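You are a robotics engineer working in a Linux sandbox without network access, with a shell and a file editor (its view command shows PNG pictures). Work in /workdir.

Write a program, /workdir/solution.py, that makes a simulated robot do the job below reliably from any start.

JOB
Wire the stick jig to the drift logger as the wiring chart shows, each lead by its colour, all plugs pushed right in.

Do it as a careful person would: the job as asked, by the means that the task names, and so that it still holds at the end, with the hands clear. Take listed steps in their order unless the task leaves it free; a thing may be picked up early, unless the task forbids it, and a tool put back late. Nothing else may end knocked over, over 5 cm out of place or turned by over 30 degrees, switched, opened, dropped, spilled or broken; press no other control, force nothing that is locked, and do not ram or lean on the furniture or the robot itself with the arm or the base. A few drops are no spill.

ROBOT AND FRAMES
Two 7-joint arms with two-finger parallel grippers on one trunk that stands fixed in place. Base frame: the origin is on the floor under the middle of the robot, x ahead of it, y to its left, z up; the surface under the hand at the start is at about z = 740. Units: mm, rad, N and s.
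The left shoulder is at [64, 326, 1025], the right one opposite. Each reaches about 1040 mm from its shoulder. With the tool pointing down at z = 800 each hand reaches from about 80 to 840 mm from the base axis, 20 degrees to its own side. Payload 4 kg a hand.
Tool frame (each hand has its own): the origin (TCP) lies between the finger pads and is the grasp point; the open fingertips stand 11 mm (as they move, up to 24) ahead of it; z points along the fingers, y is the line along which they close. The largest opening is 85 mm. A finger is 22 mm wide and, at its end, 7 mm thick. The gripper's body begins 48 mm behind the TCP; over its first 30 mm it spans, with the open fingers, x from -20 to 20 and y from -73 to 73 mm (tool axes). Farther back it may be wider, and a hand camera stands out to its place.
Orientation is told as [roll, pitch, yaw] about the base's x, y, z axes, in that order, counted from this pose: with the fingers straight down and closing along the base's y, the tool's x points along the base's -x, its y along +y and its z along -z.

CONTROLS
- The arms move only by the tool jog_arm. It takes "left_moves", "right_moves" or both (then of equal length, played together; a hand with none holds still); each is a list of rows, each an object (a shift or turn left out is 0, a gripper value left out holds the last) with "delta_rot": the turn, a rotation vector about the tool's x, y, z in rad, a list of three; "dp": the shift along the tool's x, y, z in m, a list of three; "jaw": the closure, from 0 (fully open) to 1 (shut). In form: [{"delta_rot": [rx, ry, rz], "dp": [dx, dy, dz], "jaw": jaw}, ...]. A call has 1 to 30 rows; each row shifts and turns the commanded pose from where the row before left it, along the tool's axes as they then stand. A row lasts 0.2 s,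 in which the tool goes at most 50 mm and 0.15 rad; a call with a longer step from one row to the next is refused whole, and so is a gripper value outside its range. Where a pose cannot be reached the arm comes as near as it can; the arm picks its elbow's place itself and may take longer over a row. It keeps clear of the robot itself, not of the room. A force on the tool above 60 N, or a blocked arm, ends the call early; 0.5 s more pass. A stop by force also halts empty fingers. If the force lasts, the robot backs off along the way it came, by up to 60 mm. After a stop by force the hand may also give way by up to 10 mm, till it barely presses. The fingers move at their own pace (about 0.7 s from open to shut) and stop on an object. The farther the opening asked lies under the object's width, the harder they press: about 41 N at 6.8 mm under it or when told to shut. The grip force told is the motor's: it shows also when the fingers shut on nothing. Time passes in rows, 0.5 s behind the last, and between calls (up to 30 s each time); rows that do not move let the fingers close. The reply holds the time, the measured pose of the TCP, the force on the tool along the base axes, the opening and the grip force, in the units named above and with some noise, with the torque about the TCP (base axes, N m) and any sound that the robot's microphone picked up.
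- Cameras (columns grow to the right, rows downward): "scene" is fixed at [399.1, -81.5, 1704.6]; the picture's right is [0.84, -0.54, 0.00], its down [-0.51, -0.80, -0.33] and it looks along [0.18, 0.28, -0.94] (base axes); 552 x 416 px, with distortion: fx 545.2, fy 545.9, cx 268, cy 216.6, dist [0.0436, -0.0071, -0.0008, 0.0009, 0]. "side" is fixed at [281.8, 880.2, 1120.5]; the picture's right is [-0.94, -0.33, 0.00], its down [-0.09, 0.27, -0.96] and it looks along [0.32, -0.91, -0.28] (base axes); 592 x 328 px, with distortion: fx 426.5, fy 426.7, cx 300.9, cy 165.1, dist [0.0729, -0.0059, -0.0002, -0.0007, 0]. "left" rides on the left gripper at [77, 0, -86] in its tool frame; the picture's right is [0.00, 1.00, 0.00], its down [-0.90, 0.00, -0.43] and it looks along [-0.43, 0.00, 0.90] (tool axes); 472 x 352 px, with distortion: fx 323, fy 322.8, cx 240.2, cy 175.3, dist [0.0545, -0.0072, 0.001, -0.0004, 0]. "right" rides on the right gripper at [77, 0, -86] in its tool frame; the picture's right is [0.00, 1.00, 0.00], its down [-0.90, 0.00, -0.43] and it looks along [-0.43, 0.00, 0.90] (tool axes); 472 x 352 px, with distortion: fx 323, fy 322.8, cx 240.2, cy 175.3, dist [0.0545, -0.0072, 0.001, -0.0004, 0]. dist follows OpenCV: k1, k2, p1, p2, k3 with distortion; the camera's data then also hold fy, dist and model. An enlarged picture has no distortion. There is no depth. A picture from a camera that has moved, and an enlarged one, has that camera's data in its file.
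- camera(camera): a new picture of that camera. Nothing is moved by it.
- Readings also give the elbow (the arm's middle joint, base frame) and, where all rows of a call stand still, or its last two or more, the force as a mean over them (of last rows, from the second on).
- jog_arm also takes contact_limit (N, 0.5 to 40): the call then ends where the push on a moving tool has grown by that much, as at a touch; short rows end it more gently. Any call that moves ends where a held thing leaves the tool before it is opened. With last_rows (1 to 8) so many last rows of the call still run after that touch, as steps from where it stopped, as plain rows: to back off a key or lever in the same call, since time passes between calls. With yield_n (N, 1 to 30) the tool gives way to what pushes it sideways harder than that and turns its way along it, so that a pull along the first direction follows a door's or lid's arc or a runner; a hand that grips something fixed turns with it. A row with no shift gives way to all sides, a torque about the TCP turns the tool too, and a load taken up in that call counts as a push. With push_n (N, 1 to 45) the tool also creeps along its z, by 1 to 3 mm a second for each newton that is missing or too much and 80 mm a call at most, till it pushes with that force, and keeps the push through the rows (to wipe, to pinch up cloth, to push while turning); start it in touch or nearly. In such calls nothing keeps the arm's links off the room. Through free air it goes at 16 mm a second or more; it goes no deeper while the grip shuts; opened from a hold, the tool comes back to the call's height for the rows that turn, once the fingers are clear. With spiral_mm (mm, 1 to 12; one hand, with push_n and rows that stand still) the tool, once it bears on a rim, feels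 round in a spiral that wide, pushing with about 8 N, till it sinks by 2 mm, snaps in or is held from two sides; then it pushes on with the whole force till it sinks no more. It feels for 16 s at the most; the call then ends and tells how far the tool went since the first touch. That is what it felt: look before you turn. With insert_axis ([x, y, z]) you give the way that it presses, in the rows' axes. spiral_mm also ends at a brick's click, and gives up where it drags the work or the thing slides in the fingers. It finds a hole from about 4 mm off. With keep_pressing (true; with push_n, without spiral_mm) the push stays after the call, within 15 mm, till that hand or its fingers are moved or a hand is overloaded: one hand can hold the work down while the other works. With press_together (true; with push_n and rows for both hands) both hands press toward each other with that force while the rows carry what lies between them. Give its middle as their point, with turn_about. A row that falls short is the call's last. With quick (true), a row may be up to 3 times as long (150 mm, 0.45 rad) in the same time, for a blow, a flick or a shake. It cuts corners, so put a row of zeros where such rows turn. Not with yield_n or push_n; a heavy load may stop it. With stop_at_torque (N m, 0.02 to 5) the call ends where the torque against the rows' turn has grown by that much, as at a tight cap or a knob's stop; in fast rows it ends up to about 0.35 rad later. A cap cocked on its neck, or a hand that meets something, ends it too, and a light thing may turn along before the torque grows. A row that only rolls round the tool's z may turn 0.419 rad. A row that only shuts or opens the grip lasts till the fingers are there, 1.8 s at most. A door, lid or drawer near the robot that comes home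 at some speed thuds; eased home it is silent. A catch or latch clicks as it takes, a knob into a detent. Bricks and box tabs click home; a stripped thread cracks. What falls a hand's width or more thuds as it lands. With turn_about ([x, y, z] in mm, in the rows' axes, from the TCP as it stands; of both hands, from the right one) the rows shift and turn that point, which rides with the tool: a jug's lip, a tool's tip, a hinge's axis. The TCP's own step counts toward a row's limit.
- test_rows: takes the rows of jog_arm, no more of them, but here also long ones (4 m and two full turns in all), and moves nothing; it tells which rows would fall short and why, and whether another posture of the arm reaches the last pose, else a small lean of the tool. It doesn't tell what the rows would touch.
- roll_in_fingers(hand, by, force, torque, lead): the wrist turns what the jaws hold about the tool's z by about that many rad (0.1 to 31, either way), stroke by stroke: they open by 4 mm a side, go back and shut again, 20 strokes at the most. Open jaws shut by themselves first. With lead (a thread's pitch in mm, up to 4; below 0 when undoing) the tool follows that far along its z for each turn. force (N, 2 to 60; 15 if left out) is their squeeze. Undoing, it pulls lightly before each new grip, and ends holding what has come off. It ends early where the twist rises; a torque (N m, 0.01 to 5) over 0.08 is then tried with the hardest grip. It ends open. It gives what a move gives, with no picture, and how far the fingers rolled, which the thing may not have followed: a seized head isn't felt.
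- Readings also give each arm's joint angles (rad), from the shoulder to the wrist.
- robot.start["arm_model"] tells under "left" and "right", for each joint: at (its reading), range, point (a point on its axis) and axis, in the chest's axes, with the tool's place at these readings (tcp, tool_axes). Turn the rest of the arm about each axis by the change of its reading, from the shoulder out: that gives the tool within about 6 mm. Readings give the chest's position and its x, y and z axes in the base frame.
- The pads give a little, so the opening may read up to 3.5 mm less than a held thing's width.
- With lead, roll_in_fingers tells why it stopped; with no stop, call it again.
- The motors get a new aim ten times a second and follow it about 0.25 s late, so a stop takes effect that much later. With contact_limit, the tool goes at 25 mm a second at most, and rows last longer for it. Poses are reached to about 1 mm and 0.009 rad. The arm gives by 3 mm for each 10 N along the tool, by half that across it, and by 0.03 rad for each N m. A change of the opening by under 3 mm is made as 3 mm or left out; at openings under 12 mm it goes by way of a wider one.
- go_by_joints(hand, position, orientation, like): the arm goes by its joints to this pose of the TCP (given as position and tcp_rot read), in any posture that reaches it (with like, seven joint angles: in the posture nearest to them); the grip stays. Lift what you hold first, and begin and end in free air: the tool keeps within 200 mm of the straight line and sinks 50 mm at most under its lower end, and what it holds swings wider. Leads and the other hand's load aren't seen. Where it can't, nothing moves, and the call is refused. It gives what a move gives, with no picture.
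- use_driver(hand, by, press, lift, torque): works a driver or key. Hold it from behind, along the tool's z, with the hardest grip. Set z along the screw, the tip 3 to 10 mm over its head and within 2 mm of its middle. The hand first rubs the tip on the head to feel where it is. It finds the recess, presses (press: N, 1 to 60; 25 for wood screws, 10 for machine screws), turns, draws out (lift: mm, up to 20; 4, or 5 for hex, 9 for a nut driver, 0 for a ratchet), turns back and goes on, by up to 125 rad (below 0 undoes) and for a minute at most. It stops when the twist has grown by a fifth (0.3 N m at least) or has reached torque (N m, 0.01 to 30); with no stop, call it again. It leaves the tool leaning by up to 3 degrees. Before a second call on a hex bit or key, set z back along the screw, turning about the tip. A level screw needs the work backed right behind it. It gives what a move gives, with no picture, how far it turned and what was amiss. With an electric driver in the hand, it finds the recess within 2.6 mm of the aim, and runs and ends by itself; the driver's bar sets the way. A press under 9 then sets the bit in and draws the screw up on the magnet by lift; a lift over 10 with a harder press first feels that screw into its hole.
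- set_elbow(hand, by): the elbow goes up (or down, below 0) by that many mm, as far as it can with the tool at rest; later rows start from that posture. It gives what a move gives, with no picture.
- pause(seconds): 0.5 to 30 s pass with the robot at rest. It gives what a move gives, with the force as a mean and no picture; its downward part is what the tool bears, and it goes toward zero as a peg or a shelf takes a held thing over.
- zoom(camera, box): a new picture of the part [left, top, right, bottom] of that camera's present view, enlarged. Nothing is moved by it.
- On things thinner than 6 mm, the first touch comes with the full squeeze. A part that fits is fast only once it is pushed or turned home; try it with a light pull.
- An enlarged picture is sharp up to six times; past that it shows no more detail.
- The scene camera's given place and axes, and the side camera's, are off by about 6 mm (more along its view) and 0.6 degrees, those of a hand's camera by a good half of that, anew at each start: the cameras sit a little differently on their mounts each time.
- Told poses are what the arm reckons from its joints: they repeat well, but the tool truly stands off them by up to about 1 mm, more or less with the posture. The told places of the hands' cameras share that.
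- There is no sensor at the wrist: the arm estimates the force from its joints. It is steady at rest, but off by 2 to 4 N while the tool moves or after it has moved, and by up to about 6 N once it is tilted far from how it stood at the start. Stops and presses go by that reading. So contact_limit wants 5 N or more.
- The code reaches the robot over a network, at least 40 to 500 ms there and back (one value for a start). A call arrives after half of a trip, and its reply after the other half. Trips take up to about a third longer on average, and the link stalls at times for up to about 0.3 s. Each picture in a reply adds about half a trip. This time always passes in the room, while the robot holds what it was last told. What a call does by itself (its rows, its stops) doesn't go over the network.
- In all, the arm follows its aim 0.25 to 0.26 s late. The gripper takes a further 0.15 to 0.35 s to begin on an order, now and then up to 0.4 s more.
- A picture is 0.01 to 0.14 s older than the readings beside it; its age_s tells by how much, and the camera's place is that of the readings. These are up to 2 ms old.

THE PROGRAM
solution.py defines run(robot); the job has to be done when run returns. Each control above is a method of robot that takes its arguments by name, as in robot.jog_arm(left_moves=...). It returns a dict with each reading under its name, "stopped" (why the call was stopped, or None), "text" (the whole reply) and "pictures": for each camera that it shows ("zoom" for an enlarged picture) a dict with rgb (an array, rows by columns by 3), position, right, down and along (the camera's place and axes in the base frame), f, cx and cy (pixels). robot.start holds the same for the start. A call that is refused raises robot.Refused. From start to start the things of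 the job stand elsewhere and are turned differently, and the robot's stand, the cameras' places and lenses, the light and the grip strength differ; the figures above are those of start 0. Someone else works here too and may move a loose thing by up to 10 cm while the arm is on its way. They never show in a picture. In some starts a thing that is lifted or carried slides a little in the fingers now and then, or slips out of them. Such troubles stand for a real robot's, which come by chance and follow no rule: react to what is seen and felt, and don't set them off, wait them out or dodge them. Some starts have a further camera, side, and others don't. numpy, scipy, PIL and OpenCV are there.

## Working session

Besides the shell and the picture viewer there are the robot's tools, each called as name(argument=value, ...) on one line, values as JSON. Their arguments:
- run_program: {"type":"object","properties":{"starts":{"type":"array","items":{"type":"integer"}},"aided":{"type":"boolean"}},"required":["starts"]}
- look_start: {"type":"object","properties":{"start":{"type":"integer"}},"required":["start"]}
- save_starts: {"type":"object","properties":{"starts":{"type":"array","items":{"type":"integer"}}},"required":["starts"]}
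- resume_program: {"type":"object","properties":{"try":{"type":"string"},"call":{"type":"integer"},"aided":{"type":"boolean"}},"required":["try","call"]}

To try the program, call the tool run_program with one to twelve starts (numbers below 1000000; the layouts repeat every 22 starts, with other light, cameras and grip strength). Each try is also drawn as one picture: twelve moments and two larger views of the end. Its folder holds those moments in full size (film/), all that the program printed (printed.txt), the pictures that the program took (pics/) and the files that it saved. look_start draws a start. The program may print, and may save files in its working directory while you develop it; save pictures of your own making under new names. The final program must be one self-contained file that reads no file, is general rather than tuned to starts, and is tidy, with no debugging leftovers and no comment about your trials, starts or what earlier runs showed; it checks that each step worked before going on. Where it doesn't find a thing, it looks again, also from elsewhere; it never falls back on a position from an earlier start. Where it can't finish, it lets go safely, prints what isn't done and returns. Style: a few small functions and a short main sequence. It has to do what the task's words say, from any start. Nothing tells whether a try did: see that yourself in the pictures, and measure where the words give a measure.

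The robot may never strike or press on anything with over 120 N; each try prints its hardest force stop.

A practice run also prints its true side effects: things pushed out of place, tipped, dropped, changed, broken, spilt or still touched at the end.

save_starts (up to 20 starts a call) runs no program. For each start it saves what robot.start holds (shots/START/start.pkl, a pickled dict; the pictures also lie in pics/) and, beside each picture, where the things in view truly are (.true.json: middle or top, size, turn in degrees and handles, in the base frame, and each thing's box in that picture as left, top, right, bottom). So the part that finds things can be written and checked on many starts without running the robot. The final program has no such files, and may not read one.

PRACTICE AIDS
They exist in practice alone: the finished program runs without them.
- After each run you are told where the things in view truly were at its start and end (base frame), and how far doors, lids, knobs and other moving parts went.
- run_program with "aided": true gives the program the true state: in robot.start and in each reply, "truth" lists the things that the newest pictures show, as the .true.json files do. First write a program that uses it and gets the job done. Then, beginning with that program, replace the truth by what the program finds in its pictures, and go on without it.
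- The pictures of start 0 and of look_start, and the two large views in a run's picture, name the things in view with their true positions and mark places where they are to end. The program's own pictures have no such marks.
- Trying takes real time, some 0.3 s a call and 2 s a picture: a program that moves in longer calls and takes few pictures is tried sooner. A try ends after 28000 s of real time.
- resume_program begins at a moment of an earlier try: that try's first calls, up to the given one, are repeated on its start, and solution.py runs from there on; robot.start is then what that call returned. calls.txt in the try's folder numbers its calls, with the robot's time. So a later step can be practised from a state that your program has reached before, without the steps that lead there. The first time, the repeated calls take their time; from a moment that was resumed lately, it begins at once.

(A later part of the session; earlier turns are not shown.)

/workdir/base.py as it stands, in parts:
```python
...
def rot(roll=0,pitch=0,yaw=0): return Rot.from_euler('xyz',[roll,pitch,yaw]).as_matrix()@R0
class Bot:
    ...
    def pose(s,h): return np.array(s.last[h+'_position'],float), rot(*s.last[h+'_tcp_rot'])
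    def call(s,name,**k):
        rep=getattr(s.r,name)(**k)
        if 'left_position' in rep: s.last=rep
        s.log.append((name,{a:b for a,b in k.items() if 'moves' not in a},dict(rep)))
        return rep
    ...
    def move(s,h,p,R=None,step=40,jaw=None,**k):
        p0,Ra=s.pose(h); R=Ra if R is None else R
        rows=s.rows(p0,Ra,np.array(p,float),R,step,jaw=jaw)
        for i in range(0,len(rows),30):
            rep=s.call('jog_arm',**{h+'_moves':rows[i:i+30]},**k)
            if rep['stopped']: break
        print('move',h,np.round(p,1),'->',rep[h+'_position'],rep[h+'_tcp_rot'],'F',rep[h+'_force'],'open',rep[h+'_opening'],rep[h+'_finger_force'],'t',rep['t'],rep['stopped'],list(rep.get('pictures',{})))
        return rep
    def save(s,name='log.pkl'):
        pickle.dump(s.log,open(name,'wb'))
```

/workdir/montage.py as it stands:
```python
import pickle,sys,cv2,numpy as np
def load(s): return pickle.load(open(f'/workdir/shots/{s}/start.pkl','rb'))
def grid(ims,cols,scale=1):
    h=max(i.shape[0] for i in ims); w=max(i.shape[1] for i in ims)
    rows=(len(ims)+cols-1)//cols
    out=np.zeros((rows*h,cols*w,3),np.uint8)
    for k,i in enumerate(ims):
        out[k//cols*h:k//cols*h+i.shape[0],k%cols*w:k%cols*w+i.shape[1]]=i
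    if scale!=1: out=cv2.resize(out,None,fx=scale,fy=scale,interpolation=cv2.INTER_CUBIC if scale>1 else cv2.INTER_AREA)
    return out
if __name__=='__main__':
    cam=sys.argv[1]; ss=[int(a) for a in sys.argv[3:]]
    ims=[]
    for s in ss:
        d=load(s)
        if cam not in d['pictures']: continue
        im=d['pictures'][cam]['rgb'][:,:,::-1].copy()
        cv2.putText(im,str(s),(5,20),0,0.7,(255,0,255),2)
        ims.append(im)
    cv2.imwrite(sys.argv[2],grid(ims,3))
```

run_program(starts=[0], aided=true)

```text
start 0: the program ran to its end; ended at 23 s after 29 calls; force stops 0; side effects: none; picture: runs/003_start0/film.png
truly, at the start (base frame, mm): yellow lead middle [541.0, 155.0, 742.0]; yellow plug middle [541.0, 345.0, 746.0], turned -180.0 degrees; yellow plug middle [542.0, -34.0, 746.0], turned -180.0 degrees; blue lead middle [670.0, 154.0, 742.0]; blue plug middle [673.0, 343.0, 746.0], turned 179.0 degrees; blue plug middle [666.0, -36.0, 746.0], turned 179.0 degrees; green lead middle [495.0, 105.0, 742.0]; green plug middle [484.0, 294.0, 746.0], turned -176.0 degrees; green plug middle [508.0, -84.0, 746.0], turned -176.0 degrees; red lead middle [593.0, 153.0, 742.0]; red plug middle [603.0, 343.0, 746.0], turned 177.0 degrees; red plug middle [584.0, -36.0, 746.0], turned 177.0 degrees; lock ring middle [542.0, -221.0, 773.0], turned -90.0 degrees; button pad middle [517.0, 427.0, 755.0], turned -90.0 degrees; menu key strip middle [577.0, 454.0, 754.0], turned -90.0 degrees; direction pad middle [517.0, 481.0, 754.0], turned -90.0 degrees
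truly, at the end (base frame, mm): yellow lead middle [541.0, 155.0, 742.0]; yellow plug middle [541.0, 345.0, 746.0], turned -180.0 degrees; yellow plug middle [542.0, -34.0, 746.0], turned -180.0 degrees; blue lead middle [670.0, 154.0, 742.0]; blue plug middle [673.0, 343.0, 746.0], turned 179.0 degrees; blue plug middle [666.0, -36.0, 746.0], turned 179.0 degrees; green lead middle [495.0, 105.0, 742.0]; green plug middle [484.0, 294.0, 746.0], turned -176.0 degrees; green plug middle [508.0, -84.0, 746.0], turned -176.0 degrees; red lead middle [593.0, 153.0, 742.0]; red plug middle [603.0, 343.0, 746.0], turned 177.0 degrees; red plug middle [584.0, -36.0, 746.0], turned 177.0 degrees; button pad middle [517.0, 427.0, 755.0], turned -90.0 degrees; menu key strip middle [577.0, 454.0, 754.0], turned -90.0 degrees; plug-in stick module middle [639.0, 427.0, 756.0], turned -90.0 degrees; keys tray middle [611.0, 454.0, 744.0], turned -90.0 degrees
 2.1 None []
t: 2.1
left_position: [473.0, 266.1, 1078.8]
left_tcp_rot: [0.0, 0.0, -0.003]
left_force: [0.6, 0.1, 0.0]
left_moment: [-0.12, 0.17, -0.09]
left_opening: 85.3
left_finger_force: 0.1
left_joint angles: [2.424, -0.763, 1.431, 1.48, 0.766, 1.733, 2.253]
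left_elbow: [283.0, 510.1, 1332.9]
right_position: [398.9, -300.8, 1039.8]
right_tcp_rot: [0.003, 0.0, 0.0]
right_force: [3.4, 0.5, 0.2]
right_moment: [-0.08, 0.55, 0.02]
right_opening: 85.3
right_finger_force: 0.0
right_joint angles: [0.162, 0.094, 0.091, 1.782, -0.012, 1.267, 3.074]
right_elbow: [100.1, -328.8, 1443.9]
right joints allow a turn about the tool's z of: [6.109, 0.0]
chest position: [0.2, 0.0, 1024.8]
chest axes: [[1.0, 0.0, 0.0], [0.0, 1.0, 0.0], [0.0, 0.0, 1.0]]
move left [ 560  150 1000] -> [560.3, 149.8, 999.6] [0.0, -0.298, -0.004] F [1.2, 1.2, 0.0] open 85.3 0.2 t 3.7 None []
taken ['stopped', 'text', 'taken', 'truth', 'pictures']
2.00 times; it has an f, cx and cy of its own ['stopped', 'text', '2.00 times; it has an f, cx and cy of its own', 'truth', 'pictures'] {'position': array([ 461. ,  150.2, 1060. ]), 'right': array([2.8e-03, 1.0e+00, 5.0e-04]), 'down': array([ 0.735 , -0.0025,  0.678 ]), 'along': array([ 0.678 , -0.0016, -0.735 ]), 'f': 646.0, 'cx': 240.1, 'cy': 170.1, 'age_s': 0.023} (351, 472, 3)
move left [640 230 850] -> [639.3, 230.5, 850.2] [0.0, -0.4, 0.002] F [0.0, 0.2, 0.6] open 85.3 0.1 t 5.8 None []
move left [640  80 850] -> [640.5, 79.8, 849.8] [0.005, -0.402, 0.002] F [1.4, 1.4, -1.5] open 85.3 0.0 t 7.6 None []
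move left [560 200 820] -> [560.5, 200.5, 820.2] [-0.004, -0.604, -0.002] F [0.4, 0.5, -2.2] open 85.3 0.2 t 9.5 None []
move left [540 345 900] -> [540.5, 345.2, 899.4] [0.004, 0.005, 1.569] F [0.4, -1.3, -0.6] open 85.3 0.0 t 13.1 None []
move left [540 345 820] -> [540.2, 344.7, 820.2] [0.0, -0.002, 1.567] F [0.3, 0.0, -0.1] open 85.3 0.0 t 14.2 None []
move left [540 345 820] -> [540.3, 345.3, 819.6] [-0.004, -0.002, 1.576] F [0.8, 0.6, -0.2] open 42.4 0.0 t 16.1 None []
move left [540 345 820] -> [539.5, 345.7, 821.0] [0.005, -0.007, 1.567] F [0.8, 0.1, -1.1] open 25.2 0.0 t 17.7 None []
move left [540 345 820] -> [539.9, 344.3, 819.7] [0.002, 0.005, 1.567] F [0.7, 0.7, -1.7] open 17.2 0.0 t 19.2 None []
move left [540 345 820] -> [540.3, 345.4, 819.8] [-0.004, -0.001, 1.576] F [0.5, 0.3, -1.0] open 12.0 0.0 t 20.7 None []
move left [540 345 820] -> [540.3, 345.4, 819.7] [-0.004, -0.002, 1.567] F [0.8, 1.0, 0.0] open 0.0 31.1 t 22.3 None []
```

```bash
cd /workdir; ls runs/003_start0 runs/003_start0/pics; cat runs/003_start0/calls.txt | head -8; cat > mg.py <<'EOF'
import sys,cv2
from montage import grid
cols=int(sys.argv[2]); scale=float(sys.argv[3])
ims=[]
for f in sys.argv[4:]:
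    im=cv2.imread(f); cv2.putText(im,f.split('/')[-1][:-4],(3,14),0,0.45,(255,0,255),1); ims.append(im)
cv2.imwrite(sys.argv[1],grid(ims,cols,scale))
EOF
python3 mg.py tmp/a.png 3 1.2 $(ls runs/003_start0/pics/*.png | grep -v 000_ | head -12)
```

```text
runs/003_start0:
calls.txt
film
film.png
log.pkl
pics
printed.txt
solution.py

runs/003_start0/pics:
000_left.json
000_left.png
000_right.json
000_right.png
000_scene.json
000_scene.png
000_side.json
000_side.png
003_left.json
003_left.png
004_zoom.json
004_zoom.png
007_left.json
007_left.png
008_zoom.json
008_zoom.png
010_left.json
010_left.png
011_zoom.json
011_zoom.png
013_left.json
013_left.png
014_zoom.json
014_zoom.png
018_left.json
018_left.png
019_zoom.json
019_zoom.png
020_zoom.json
020_zoom.png
022_zoom.json
022_zoom.png
024_zoom.json
024_zoom.png
027_zoom.json
027_zoom.png
029_zoom.json
029_zoom.png
031_zoom.json
031_zoom.png
032_left.json
032_left.png
1 2.1 s jog_arm
2 3.7 s jog_arm
3 3.9 s camera
4 4.1 s zoom
5 5.8 s jog_arm
6 5.9 s camera
7 6.1 s zoom
8 7.6 s jog_arm
```

View /workdir/tmp/a.png

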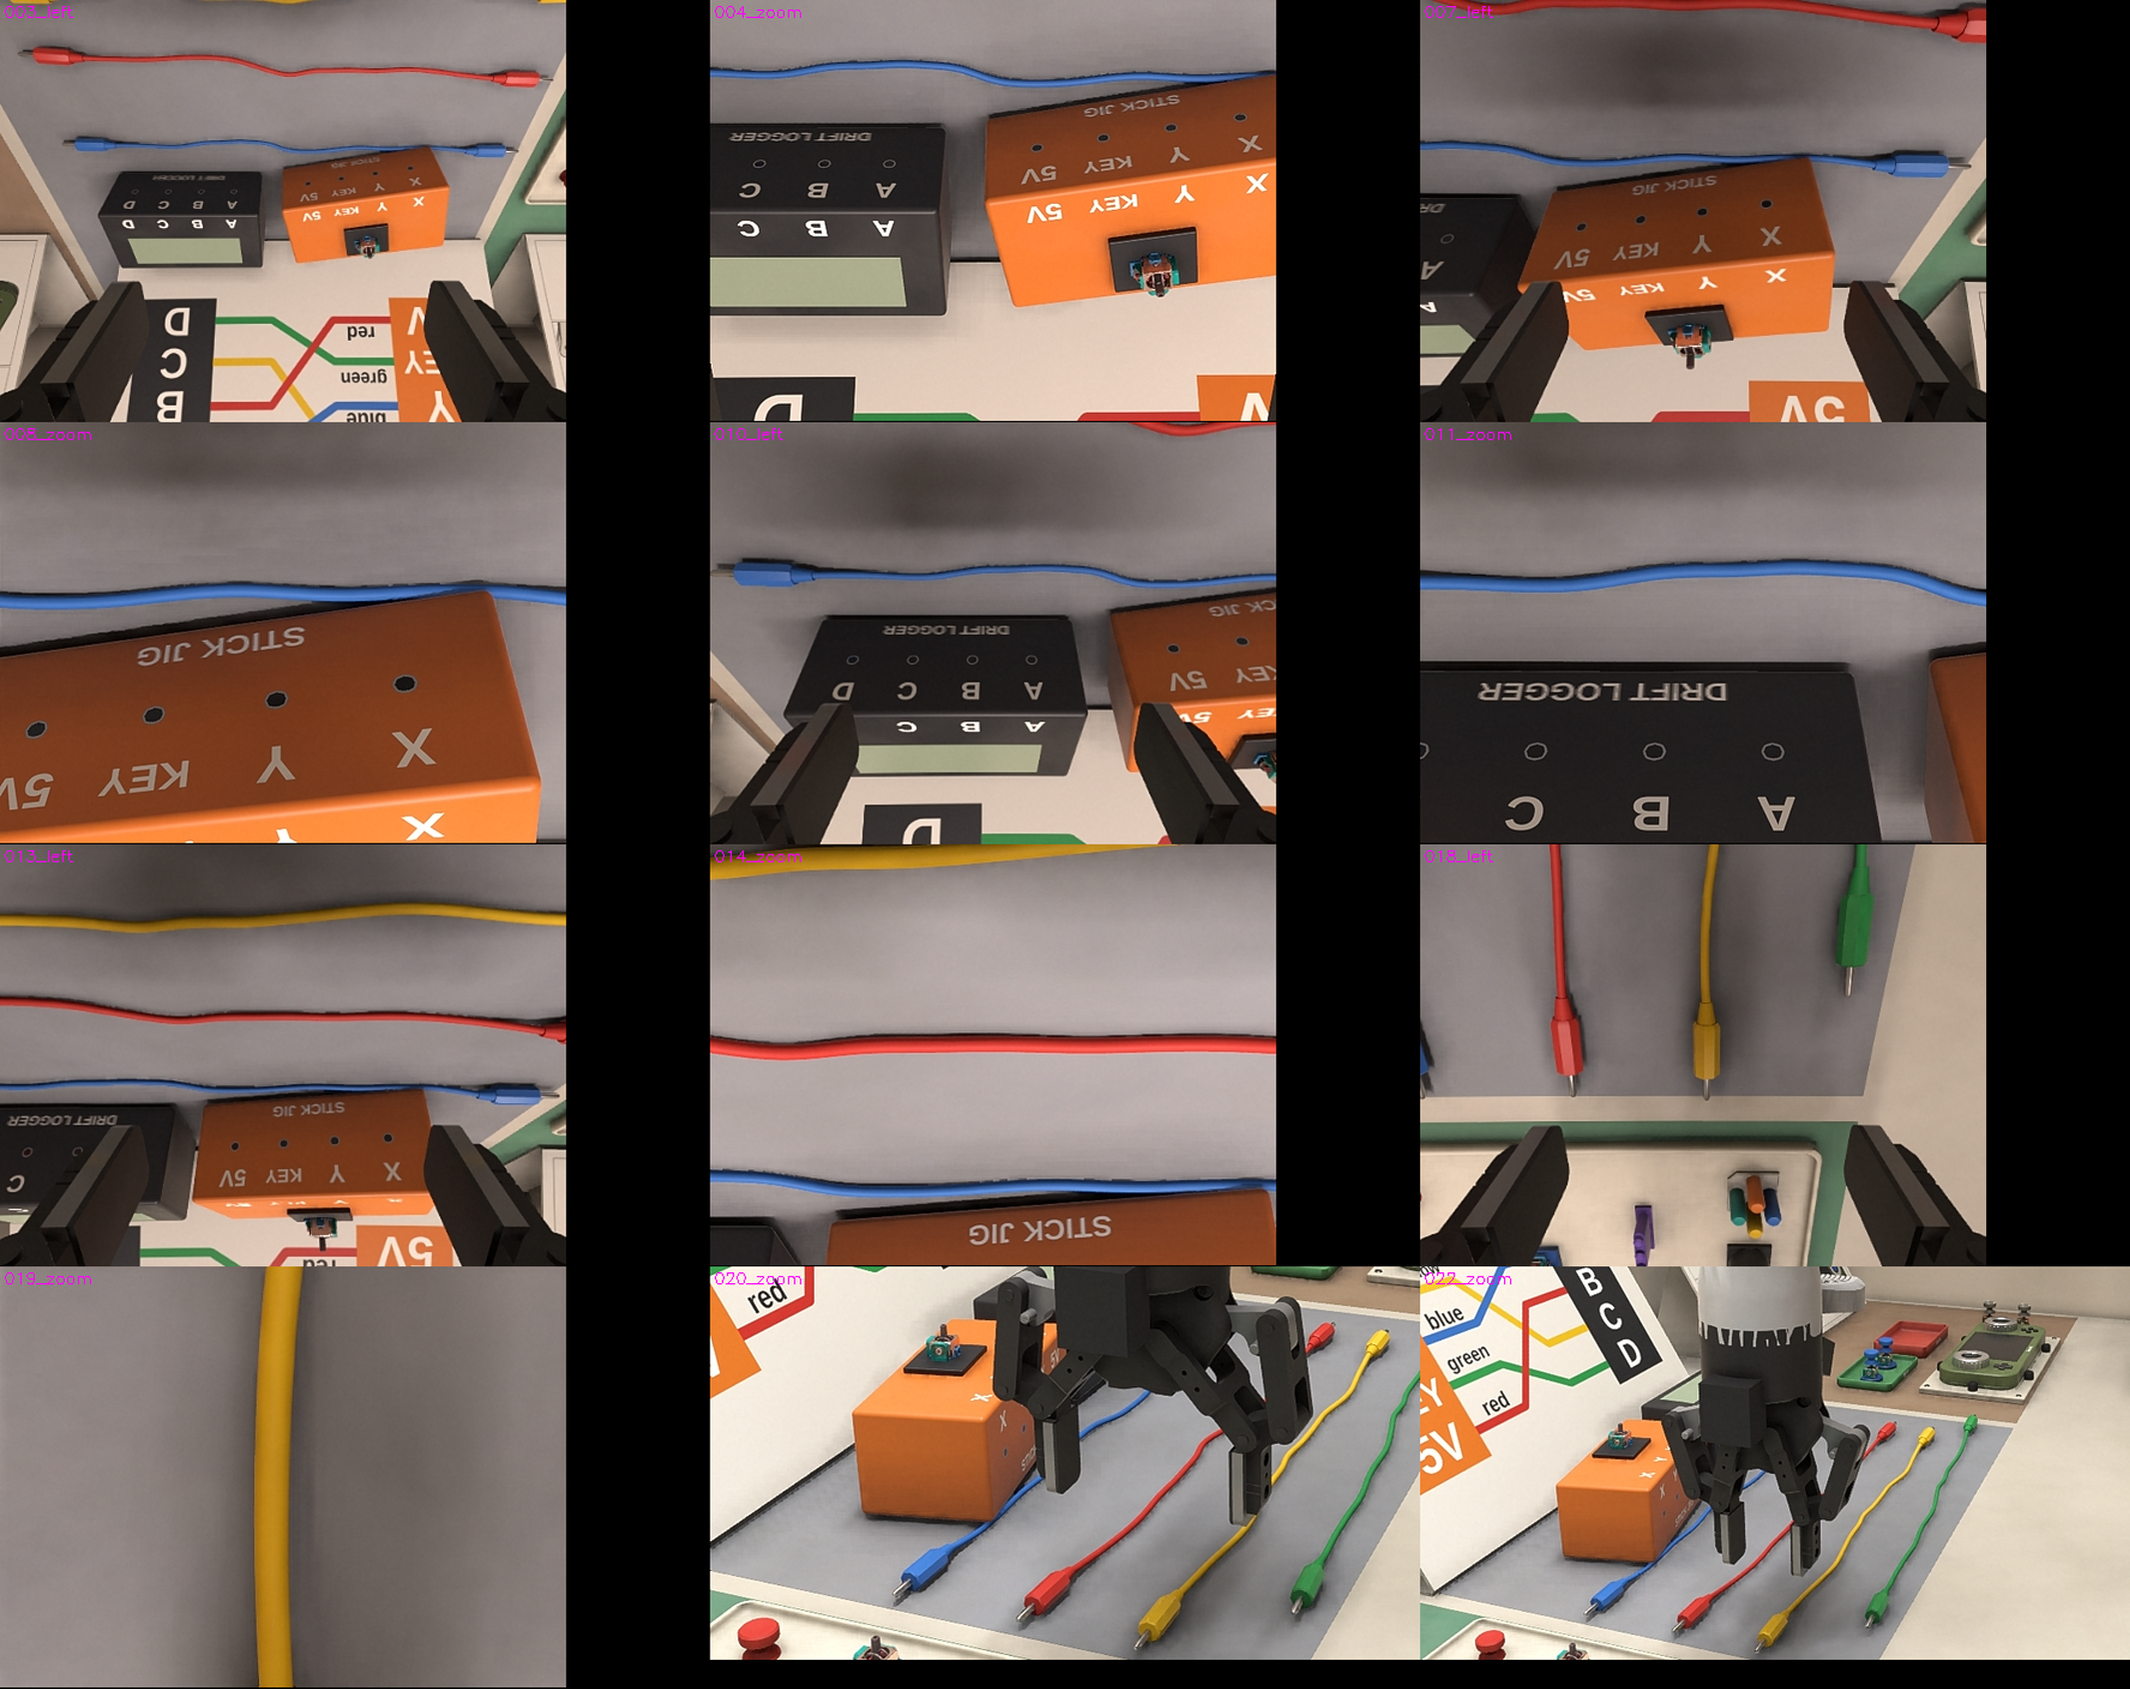

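```bash
cd /workdir; cat > cam.py <<'EOF'
import json,cv2,numpy as np
def loadpic(f):
    d=json.load(open(f[:-4]+'.json')); d={k:(np.array(v) if isinstance(v,list) else v) for k,v in d.items()}
    d['rgb']=cv2.imread(f)[:,:,::-1].copy(); return d
def K(p): return np.array([[p['f'],0,p['cx']],[0,p.get('fy',p['f']),p['cy']],[0,0,1.]])
def D(p): return np.array(p.get('dist',np.zeros(5)),float)
def axes(p): return np.array([p['right'],p['down'],p['along']],float)
def ray(p,uv):
    n=cv2.undistortPoints(np.array(uv,float).reshape(-1,1,2),K(p),D(p)).reshape(-1,2)
    d=np.c_[n,np.ones(len(n))]@axes(p); return d/np.linalg.norm(d,axis=1)[:,None]
def proj(p,X):
    c=(np.array(X,float).reshape(-1,3)-p['position'])@axes(p).T
    return cv2.projectPoints(c,np.zeros(3),np.zeros(3),K(p),D(p))[0].reshape(-1,2)
def tri(obs):
    A=np.zeros((3,3));b=np.zeros(3)
    for p,uv in obs:
        d=ray(p,uv)[0];M=np.eye(3)-np.outer(d,d);A+=M;b+=M@p['position']
    X=np.linalg.solve(A,b)
    return X,[np.round(proj(p,X)[0]-uv,1).tolist() for p,uv in obs]
def onplane(p,uv,P,n):
    d=ray(p,uv); t=((np.array(P)-p['position'])@n)/(d@n); return p['position']+d*t[:,None]
def rectify(p,O,u,v,w,h,res):
    g=np.array(O)+(np.arange(int(w/res))*res)[None,:,None]*np.array(u)+(np.arange(int(h/res))*res)[:,None,None]*np.array(v)
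    m=proj(p,g.reshape(-1,3)).reshape(g.shape[0],g.shape[1],2).astype(np.float32)
    return cv2.remap(p['rgb'],m[...,0],m[...,1],cv2.INTER_CUBIC)
EOF
cat > t1.py <<'EOF'
from cam import *
np.set_printoptions(precision=1,suppress=True)
P={k:loadpic(f'runs/003_start0/pics/{k}.png') for k in '003_left 004_zoom 007_left 008_zoom 010_left 011_zoom 013_left 018_left'.split()}
def px(x,y,col,row): return np.array([x/1.2-col*592,y/1.2-row*352])
for name,obs in {
 'X':[('004_zoom',px(1241,118,1,0)),('008_zoom',px(405,684,0,1)),('013_left',px(388,1139,0,2))],
 'Y':[('004_zoom',px(1171,128,1,0)),('008_zoom',px(276,700,0,1)),('013_left',px(334,1141,0,2))],
 'K':[('004_zoom',px(1104,138,1,0)),('008_zoom',px(153,715,0,1)),('013_left',px(284,1144,0,2))],
 '5':[('004_zoom',px(1037,148,1,0)),('008_zoom',px(36,730,0,1)),('013_left',px(235,1147,0,2))],
 'A':[('004_zoom',px(889,164,1,0)),('011_zoom',px(1773,752,2,1)),('013_left',px(78,1152,0,2))],
 'B':[('004_zoom',px(825,164,1,0)),('011_zoom',px(1655,752,2,1)),('013_left',px(27,1153,0,2))],
 'C':[('004_zoom',px(760,164,1,0)),('011_zoom',px(1536,752,2,1))],
 'D':[('003_left',px(135,192,0,0)),('010_left',px(853,660,1,1))],
 'jig top front left':[('003_left',px(449,185,0,0)),('008_zoom',px(541,780,0,1)),('013_left',px(440,1192,0,2))],
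 'jig top front right':[('004_zoom',px(986,201,1,0)),('007_left',px(1519,287,2,0)),('013_left',px(193,1199,0,2))],
 'jig top back left':[('003_left',px(443,245,0,0)),('007_left',px(1829,331,2,0))],
 'jig bot front left':[('003_left',px(433,149,0,0)),('008_zoom',px(490,591,0,1)),('013_left',px(425,1089,0,2))],
 'stick tip':[('004_zoom',px(1161,294,1,0)),('007_left',px(1691,366,2,0)),('013_left',px(323,1248,0,2))],
 'log top front left':[('004_zoom',px(952,207,1,0)),('010_left',px(1087,712,1,1))],
 'log top front right':[('003_left',px(99,213,0,0)),('010_left',px(786,714,1,1))],
 'log top back left':[('004_zoom',px(946,315,1,0)),('010_left',px(1071,775,1,1))],
 'chart':[('003_left',px(216,299,0,0)),('010_left',px(982,804,1,1))],
 'chart bottom':[('003_left',px(483,240,0,0)),('007_left',px(1942,272,2,0))],
 }.items():
    print(name,*tri([(P[k],uv) for k,uv in obs]))
p=P['018_left']
im=rectify(p,[470,270,746],[0,1,0],[1,0,0],110,150,0.125)
for i in range(0,880,80): im[:8,i]=255; im[-8:,i]=255
cv2.imwrite('tmp/a.png',im[:,:,::-1])
EOF
python3 t1.py; python3 mg.py tmp/b.png 3 1 runs/003_start0/pics/{024,027,029,031}_zoom.png runs/003_start0/pics/032_left.png
```

```text
X [670.2 259.  775.8] [[-0.9, -0.5], [1.6, 0.9], [-0.0, 0.0]]
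Y [676.2 228.3 775.3] [[-0.9, -0.3], [1.1, 0.3], [0.2, 0.2]]
K [681.4 198.  775.7] [[-0.9, -0.6], [1.9, 0.4], [-0.1, 0.3]]
5 [687.4 167.4 775.6] [[-0.5, -0.4], [1.1, 0.3], [-0.0, 0.2]]
A [676.7  92.4 788.5] [[-15.8, -14.0], [-9.6, -6.7], [18.8, 10.8]]
B [676.2  64.8 788.7] [[-14.2, -14.3], [-11.2, -7.2], [19.8, 10.6]]
C [698.6  35.  773.9] [[-0.6, 0.2], [0.9, -0.4]]
D [699.7   3.1 772.8] [[-0.1, 0.0], [0.1, -0.0]]
jig top front left [665.7 282.6 806. ] [[-0.9, 0.3], [-1.7, -1.2], [2.1, 0.5]]
jig top front right [694.2 143.7 805. ] [[-0.7, -0.1], [0.8, -0.6], [-0.1, 0.6]]
jig top back left [737.8 296.8 807.3] [[-0.4, -0.1], [0.6, 0.2]]
jig bot front left [669.8 286.  744. ] [[-1.9, -1.0], [6.3, 3.4], [0.2, 0.2]]
stick tip [730.2 222.9 828.6] [[-1.0, -0.2], [1.1, -0.5], [-0.2, 0.6]]
log top front left [707.1 126.1 797.9] [[-3.6, 3.4], [3.3, -3.1]]
log top front right [694.7 -16.8 807.3] [[-0.2, -0.0], [0.4, -0.0]]
log top back left [771.  123.2 806.7] [[1.0, -0.8], [-0.8, 0.7]]
chart [831.7  67.7 803.3] [[0.1, -0.1], [-0.2, 0.1]]
chart bottom [792.9 392.2 740.2] [[10.7, -4.8], [-17.6, 6.1]]
```

View /workdir/tmp/a.png

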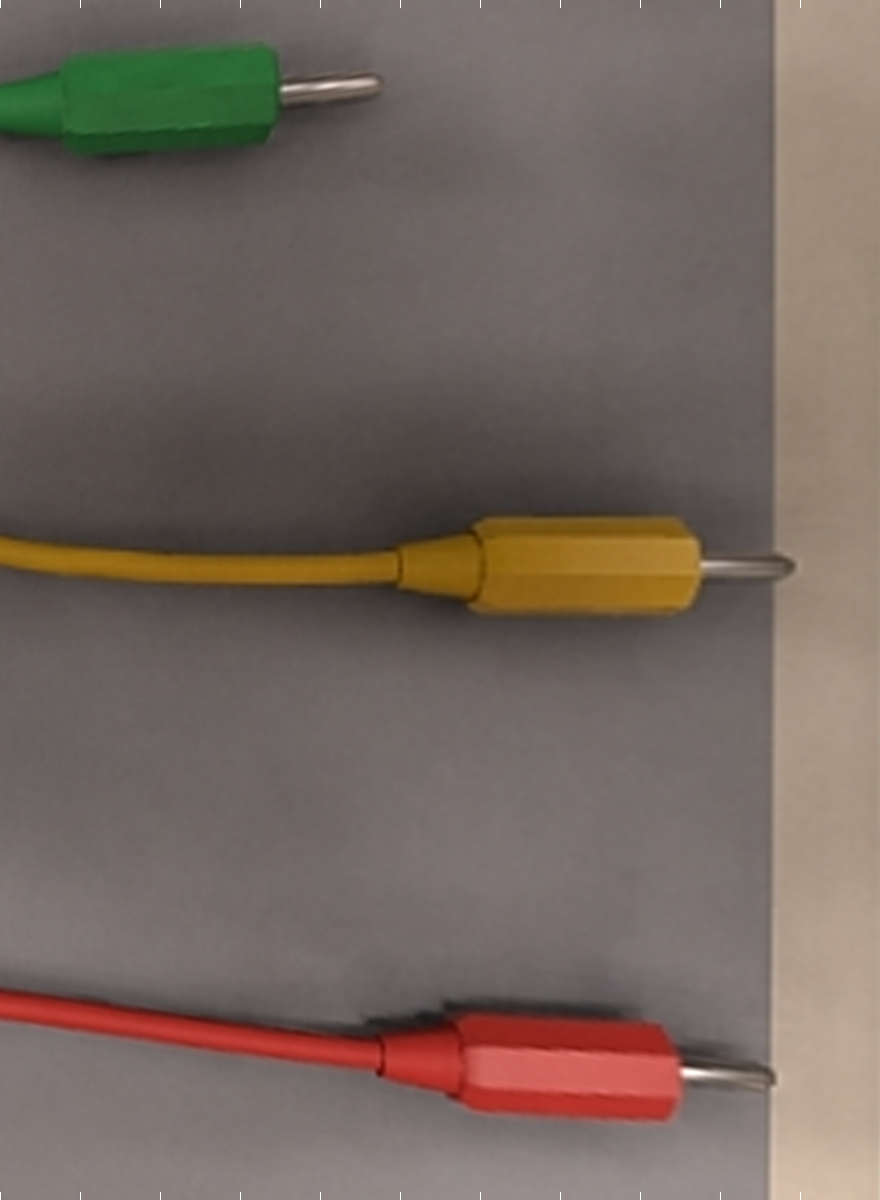

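View /workdir/tmp/b.png

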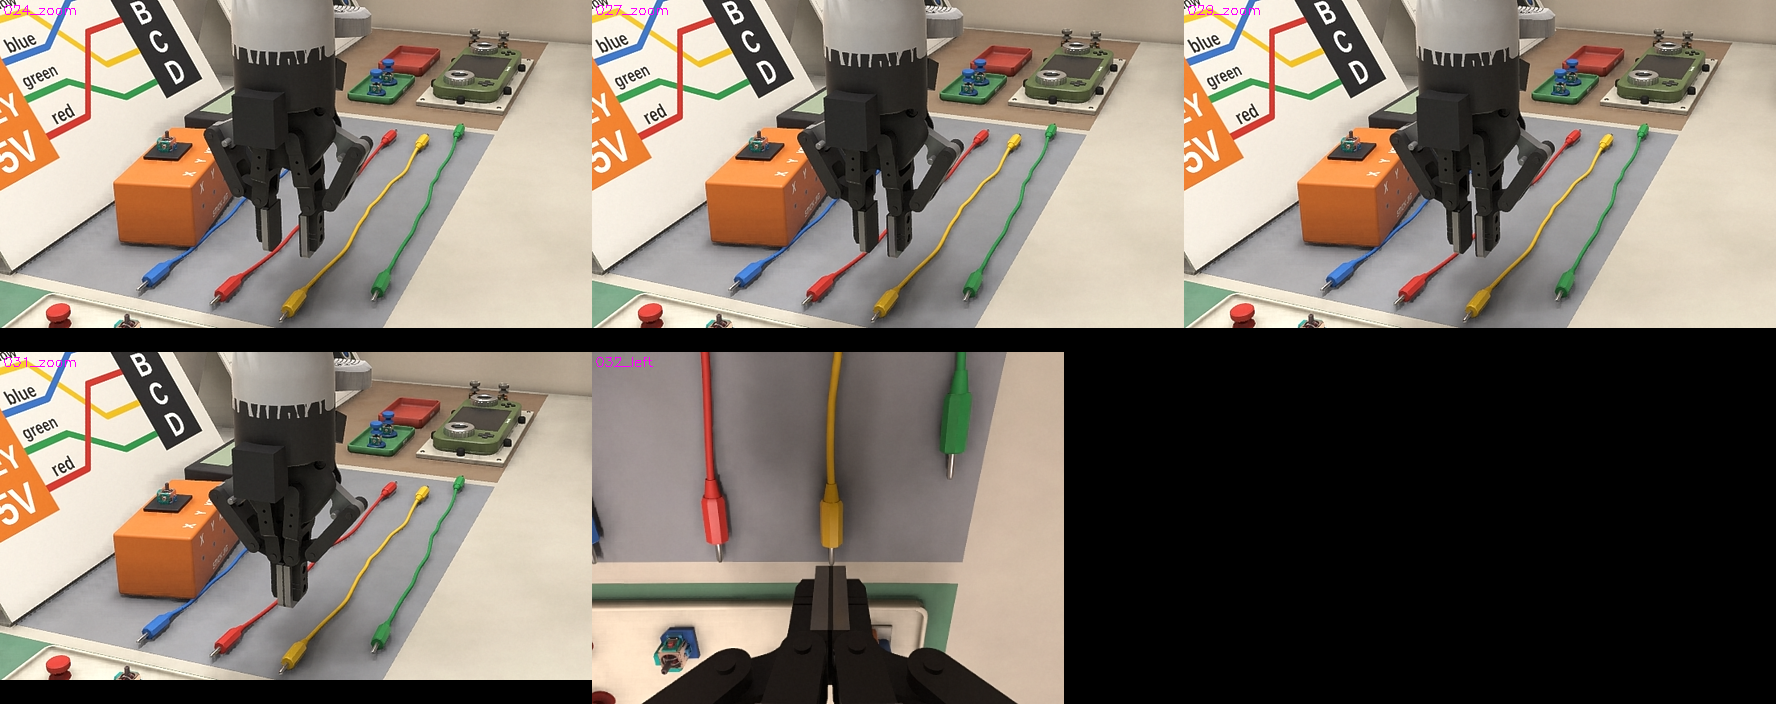

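```bash
cd /workdir; cat > main_explore.py <<'EOF'
def brief(r,h):
    t=[l for l in r['text'].split('\n') if not l.startswith(('chest','right_' if h=='left' else 'left_')) and 'elbow' not in l and 'moment' not in l]
    print('   ',' | '.join(t))
def plugs(r):
    print('   T',[(t['name'],t['centre'],t['yaw'],t['tilt']) for t in r['truth'] if 'plug' in t['name'] and 'yellow' in t['name']])
def run(robot):
    b=Bot(robot); h='left'
    b.move('right',[400,-200,1040],rot(0,0,-0.5))
    b.move(h,[541,342,830],rot(0,0,1.571),jaw=0.7)
    b.move(h,[541,342,772],rot(0,0,1.571))
    r=b.move(h,[541,342,758],rot(0,0,1.571),contact_limit=5,step=1.5); brief(r,h)
    r=b.call('pause',seconds=0.5); brief(r,h)
    b.move(h,[541,342,765.5],rot(0,0,1.571))
    b.call('camera',camera=h)
    r=b.call('jog_arm',left_moves=[{'jaw':1.0}]); brief(r,h)
    b.call('camera',camera=h)
    b.call('zoom',camera=h,box=[160,190,320,310])
    b.move(h,[541,330,815],rot(0,0,1.571))
    b.call('zoom',camera=h,box=[160,190,320,310])
    yaw=np.radians(10.6); a=np.array([np.cos(yaw),np.sin(yaw),0]); S=np.array([670.2,259,775.5+19.5])
    b.move(h,S-a*60,rot(0,0,yaw))
    r=b.call('camera',camera='scene'); plugs(r)
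    b.call('camera',camera=h)
    b.move(h,S-a*34,rot(0,0,yaw))
    b.call('zoom',camera=h,box=[160,190,320,310])
    b.call('zoom',camera='side',box=[170,170,290,260])
    r=b.move(h,S-a*10,rot(0,0,yaw),contact_limit=5,step=1); brief(r,h)
    b.call('zoom',camera=h,box=[160,190,320,310])
    b.call('zoom',camera='side',box=[170,170,290,260])
    r=b.call('jog_arm',left_moves=[{}]*5,push_n=25,spiral_mm=4,insert_axis=[-1,0,0]); brief(r,h)
    b.call('zoom',camera=h,box=[160,190,320,310])
    b.call('zoom',camera='side',box=[170,170,290,260])
    r=b.call('pause',seconds=0.5); brief(r,h)
    r=b.call('jog_arm',left_moves=[{'jaw':0.72}]); brief(r,h)
    p,R=b.pose(h)
    b.move(h,p+[0,0,70])
    b.call('camera',camera=h)
    r=b.call('camera',camera='scene'); plugs(r)
    b.call('zoom',camera='side',box=[170,170,290,260])
    b.save()
EOF
cat base.py main_explore.py > solution.py
```

```text
(no output)
```

run_program(starts=[0], aided=true)

```text
start 0: the program ran to its end; ended at 35 s after 30 calls; force stops 0; side effects: none; picture: runs/004_start0/film.png
truly, at the start (base frame, mm): yellow lead middle [541.0, 155.0, 742.0]; yellow plug middle [541.0, 345.0, 746.0], turned -180.0 degrees; yellow plug middle [542.0, -34.0, 746.0], turned -180.0 degrees; blue lead middle [670.0, 154.0, 742.0]; blue plug middle [673.0, 343.0, 746.0], turned 179.0 degrees; blue plug middle [666.0, -36.0, 746.0], turned 179.0 degrees; green lead middle [495.0, 105.0, 742.0]; green plug middle [484.0, 294.0, 746.0], turned -176.0 degrees; green plug middle [508.0, -84.0, 746.0], turned -176.0 degrees; red lead middle [593.0, 153.0, 742.0]; red plug middle [603.0, 343.0, 746.0], turned 177.0 degrees; red plug middle [584.0, -36.0, 746.0], turned 177.0 degrees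; lock ring middle [542.0, -221.0, 773.0], turned -90.0 degrees; button pad middle [517.0, 427.0, 755.0], turned -90.0 degrees; menu key strip middle [577.0, 454.0, 754.0], turned -90.0 degrees; direction pad middle [517.0, 481.0, 754.0], turned -90.0 degrees
truly, at the end (base frame, mm): yellow lead middle [597.0, 162.0, 749.0]; yellow plug middle [712.0, 277.0, 774.0], turned 87.0 degrees; yellow plug middle [543.0, -17.0, 746.0], turned 167.0 degrees; blue lead middle [670.0, 154.0, 742.0]; blue plug middle [674.0, 343.0, 746.0], turned 179.0 degrees; blue plug middle [667.0, -36.0, 746.0], turned 179.0 degrees; green lead middle [495.0, 105.0, 742.0]; green plug middle [484.0, 294.0, 746.0], turned -176.0 degrees; green plug middle [508.0, -84.0, 746.0], turned -176.0 degrees; red lead middle [593.0, 153.0, 742.0]; red plug middle [603.0, 343.0, 746.0], turned 177.0 degrees; red plug middle [584.0, -36.0, 746.0], turned 177.0 degrees; stick jig middle [763.0, 226.0, 785.0], turned -95.0 degrees; red thumb cap middle [703.0, 428.0, 751.0], turned -90.0 degrees; plug-in stick module middle [639.0, 427.0, 756.0], turned -90.0 degrees; wiring chart middle [904.0, 164.0, 873.0], turned -90.0 degrees
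[]
move left [611.2 248.  795. ] -> [612.1, 247.9, 795.3] [-0.002, -0.004, 0.192] F [0.7, 0.3, 0.5] open 12.0 40.5 t 16.6 None []
   T [('yellow plug', [616.0, 250.0, 777.0], 102.0, 91), ('yellow plug', [541.0, -58.0, 746.0], -178.0, 90)]
move left [636.8 252.7 795. ] -> [636.4, 252.5, 795.1] [0.006, 0.003, 0.183] F [-1.0, 0.3, -1.8] open 11.6 40.9 t 18.0 None []
move left [660.4 257.2 795. ] -> [646.4, 254.3, 793.2] [0.0, 0.009, 0.185] F [0.3, 0.9, -1.4] open 11.6 41.0 t 21.9 stopped in row 14 (left hand): the force on the tool changed by as much as was asked; the commanded pose now lies on the row's line, as far along as the tool got []
    t: 21.9 | left_position: [646.4, 254.3, 793.2] | left_tcp_rot: [0.0, 0.009, 0.185] | left_force: [0.3, 0.9, -1.4] | left_opening: 11.6 | left_finger_force: 41.0 | left_joint angles: [2.74, -1.244, 1.92, 1.279, 1.141, 1.356, 2.185] | left joints allow a turn about the tool's z of: [0.873, -5.585] | stopped in row 14 (left hand): the force on the tool changed by as much as was asked; the commanded pose now lies on the row's line, as far along as the tool got
    t: 29.4 | left_position: [711.0, 272.9, 792.6] | left_tcp_rot: [0.033, 0.08, 0.026] | left_force: [-3.7, 1.4, -2.8] | left_mean force: [-10.69, 1.46, -0.18] | left_opening: 12.0 | left_finger_force: 40.9 | left_joint angles: [2.901, -1.353, 1.922, 0.791, 1.157, 1.571, 2.623] | left joints allow a turn about the tool's z of: [0.349, -5.76] | the left tool went since the first touch: [61.9, 17.2, -0.1] | stopped in row 5 (left hand): it sank and bears again, or is held from two sides; the commanded pose is now the measured one
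    t: 30.9 | left_position: [710.9, 272.9, 792.4] | left_tcp_rot: [0.033, 0.08, 0.026] | left_force: [-3.6, 1.1, -3.0] | left_mean force: [-3.56, 1.17, -3.08] | left_opening: 12.0 | left_finger_force: 41.5 | left_joint angles: [2.901, -1.353, 1.922, 0.789, 1.157, 1.571, 2.627]
    t: 33.2 | left_position: [710.8, 273.2, 792.5] | left_tcp_rot: [0.033, 0.077, 0.023] | left_force: [0.3, -0.1, -0.9] | left_mean force: [0.09, 0.25, -1.3] | left_opening: 23.7 | left_finger_force: 0.0 | left_joint angles: [2.897, -1.351, 1.922, 0.799, 1.159, 1.566, 2.625] | left joints allow a turn about the tool's z of: [0.349, -5.76]
move left [710.8 273.2 862.5] -> [712.3, 272.7, 863.8] [0.037, 0.084, 0.031] F [0.6, 0.5, -0.8] open 23.7 0.1 t 34.3 None []
   T [('yellow plug', [712.0, 277.0, 774.0], 87.0, 91), ('yellow plug', [543.0, -17.0, 746.0], 167.0, 90)]
```

```bash
cd /workdir; head -12 runs/004_start0/printed.txt | cut -c1-420; python3 mg.py tmp/a.png 4 0.85 $(ls runs/004_start0/pics/*.png | grep -v 000_); python3 -c "
import pickle
for n,k,r in pickle.load(open('runs/004_start0/log.pkl','rb')):
    for t in r.get('truth',[]):
        if 'jig' in t['name'] or 'logger' in t['name'] or 'chart' in t['name']: print(n,t)
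" | sort -u | cut -c1-250 | head
```

```text
move right [ 400 -200 1040] -> [399.7, -200.8, 1039.4] [0.005, 0.002, -0.501] F [0.7, -0.5, -0.9] open 85.3 0.0 t 1.6 None []
move left [541 342 830] -> [541.3, 342.5, 829.8] [0.007, 0.0, 1.569] F [-0.1, 0.0, 1.3] open 26.0 0.2 t 4.8 None []
move left [541 342 772] -> [541.1, 340.8, 772.8] [-0.007, 0.0, 1.573] F [0.4, 0.6, 0.0] open 26.0 0.1 t 6.0 None []
move left [541 342 758] -> [541.1, 341.7, 763.4] [0.0, -0.004, 1.573] F [0.0, -0.3, 1.2] open 26.0 0.1 t 8.6 stopped in row 9 (left hand): the force on the tool changed by as much as was asked; the commanded pose now lies on the row's line, as far along as the tool got []
    t: 8.6 | left_position: [541.1, 341.7, 763.4] | left_tcp_rot: [0.0, -0.004, 1.573] | left_force: [0.0, -0.3, 1.2] | left_opening: 26.0 | left_finger_force: 0.1 | left_joint angles: [2.524, -1.012, 2.196, 1.754, 1.014, 0.949, 0.801] | left joints allow a turn about the tool's z of: [2.443, -4.538] | stopped in row 9 (left hand): the force on the tool changed by as much as was asked; the commanded pose now lies on 
    t: 9.7 | left_position: [541.3, 341.9, 763.4] | left_tcp_rot: [-0.002, -0.004, 1.573] | left_force: [0.2, -0.2, 0.3] | left_mean force: [0.04, -0.3, 0.51] | left_opening: 26.0 | left_finger_force: 0.3 | left_joint angles: [2.524, -1.012, 2.196, 1.754, 1.016, 0.949, 0.799]
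move left [541.  342.  765.5] -> [541.3, 342.0, 765.2] [0.003, 0.004, 1.573] F [0.5, -0.1, -0.3] open 26.0 0.1 t 10.5 None []
    t: 12.0 | left_position: [541.4, 342.0, 765.3] | left_tcp_rot: [0.003, 0.004, 1.573] | left_force: [0.4, -0.1, -0.4] | left_mean force: [0.42, -0.13, -0.28] | left_opening: 11.6 | left_finger_force: 41.1 | left_joint angles: [2.517, -1.014, 2.187, 1.747, 1.005, 0.956, 0.813] | left joints allow a turn about the tool's z of: [2.443, -4.538]
move left [541 330 815] -> [540.0, 330.4, 815.0] [0.0, 0.003, 1.564] F [1.2, 1.2, -2.9] open 11.6 40.8 t 13.4 None []
move left [611.2 248.  795. ] -> [612.1, 247.9, 795.3] [-0.002, -0.004, 0.192] F [0.7, 0.3, 0.5] open 12.0 40.5 t 16.6 None []
   T [('yellow plug', [616.0, 250.0, 777.0], 102.0, 91), ('yellow plug', [541.0, -58.0, 746.0], -178.0, 90)]
move left [636.8 252.7 795. ] -> [636.4, 252.5, 795.1] [0.006, 0.003, 0.183] F [-1.0, 0.3, -1.8] open 11.6 40.9 t 18.0 None []
camera {'name': 'stick jig', 'centre': [719.0, 222.0, 785.0], 'size': [144.0, 76.0, 89.0], 'yaw': -79.0, 'tilt': 0, 'foot_top_z': [740.0, 830.0]}
camera {'name': 'stick jig', 'centre': [763.0, 226.0, 785.0], 'size': [144.0, 76.0, 89.0], 'yaw': -95.0, 'tilt': 0, 'foot_top_z': [740.0, 829.0]}
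camera {'name': 'wiring chart', 'centre': [904.0, 164.0, 873.0], 'size': [420.0, 193.0, 265.0], 'yaw': -90.0, 'tilt': 0, 'foot_top_z': [740.0, 1005.0]}
jog_arm {'name': 'stick jig', 'centre': [719.0, 222.0, 785.0], 'size': [144.0, 76.0, 89.0], 'yaw': -79.0, 'tilt': 0, 'foot_top_z': [740.0, 830.0]}
jog_arm {'name': 'stick jig', 'centre': [763.0, 226.0, 785.0], 'size': [144.0, 76.0, 89.0], 'yaw': -95.0, 'tilt': 0, 'foot_top_z': [740.0, 829.0]}
jog_arm {'name': 'stick jig', 'centre': [764.0, 226.0, 785.0], 'size': [144.0, 76.0, 89.0], 'yaw': -95.0, 'tilt': 0, 'foot_top_z': [740.0, 830.0]}
jog_arm {'name': 'wiring chart', 'centre': [904.0, 164.0, 873.0], 'size': [420.0, 193.0, 265.0], 'yaw': -90.0, 'tilt': 0, 'foot_top_z': [740.0, 1005.0]}
pause {'name': 'stick jig', 'centre': [763.0, 226.0, 785.0], 'size': [144.0, 76.0, 89.0], 'yaw': -95.0, 'tilt': 0, 'foot_top_z': [740.0, 829.0]}
zoom {'name': 'stick jig', 'centre': [719.0, 222.0, 785.0], 'size': [144.0, 76.0, 89.0], 'yaw': -79.0, 'tilt': 0, 'foot_top_z': [740.0, 830.0]}
zoom {'name': 'stick jig', 'centre': [763.0, 226.0, 785.0], 'size': [144.0, 76.0, 89.0], 'yaw': -95.0, 'tilt': 0, 'foot_top_z': [740.0, 829.0]}
```

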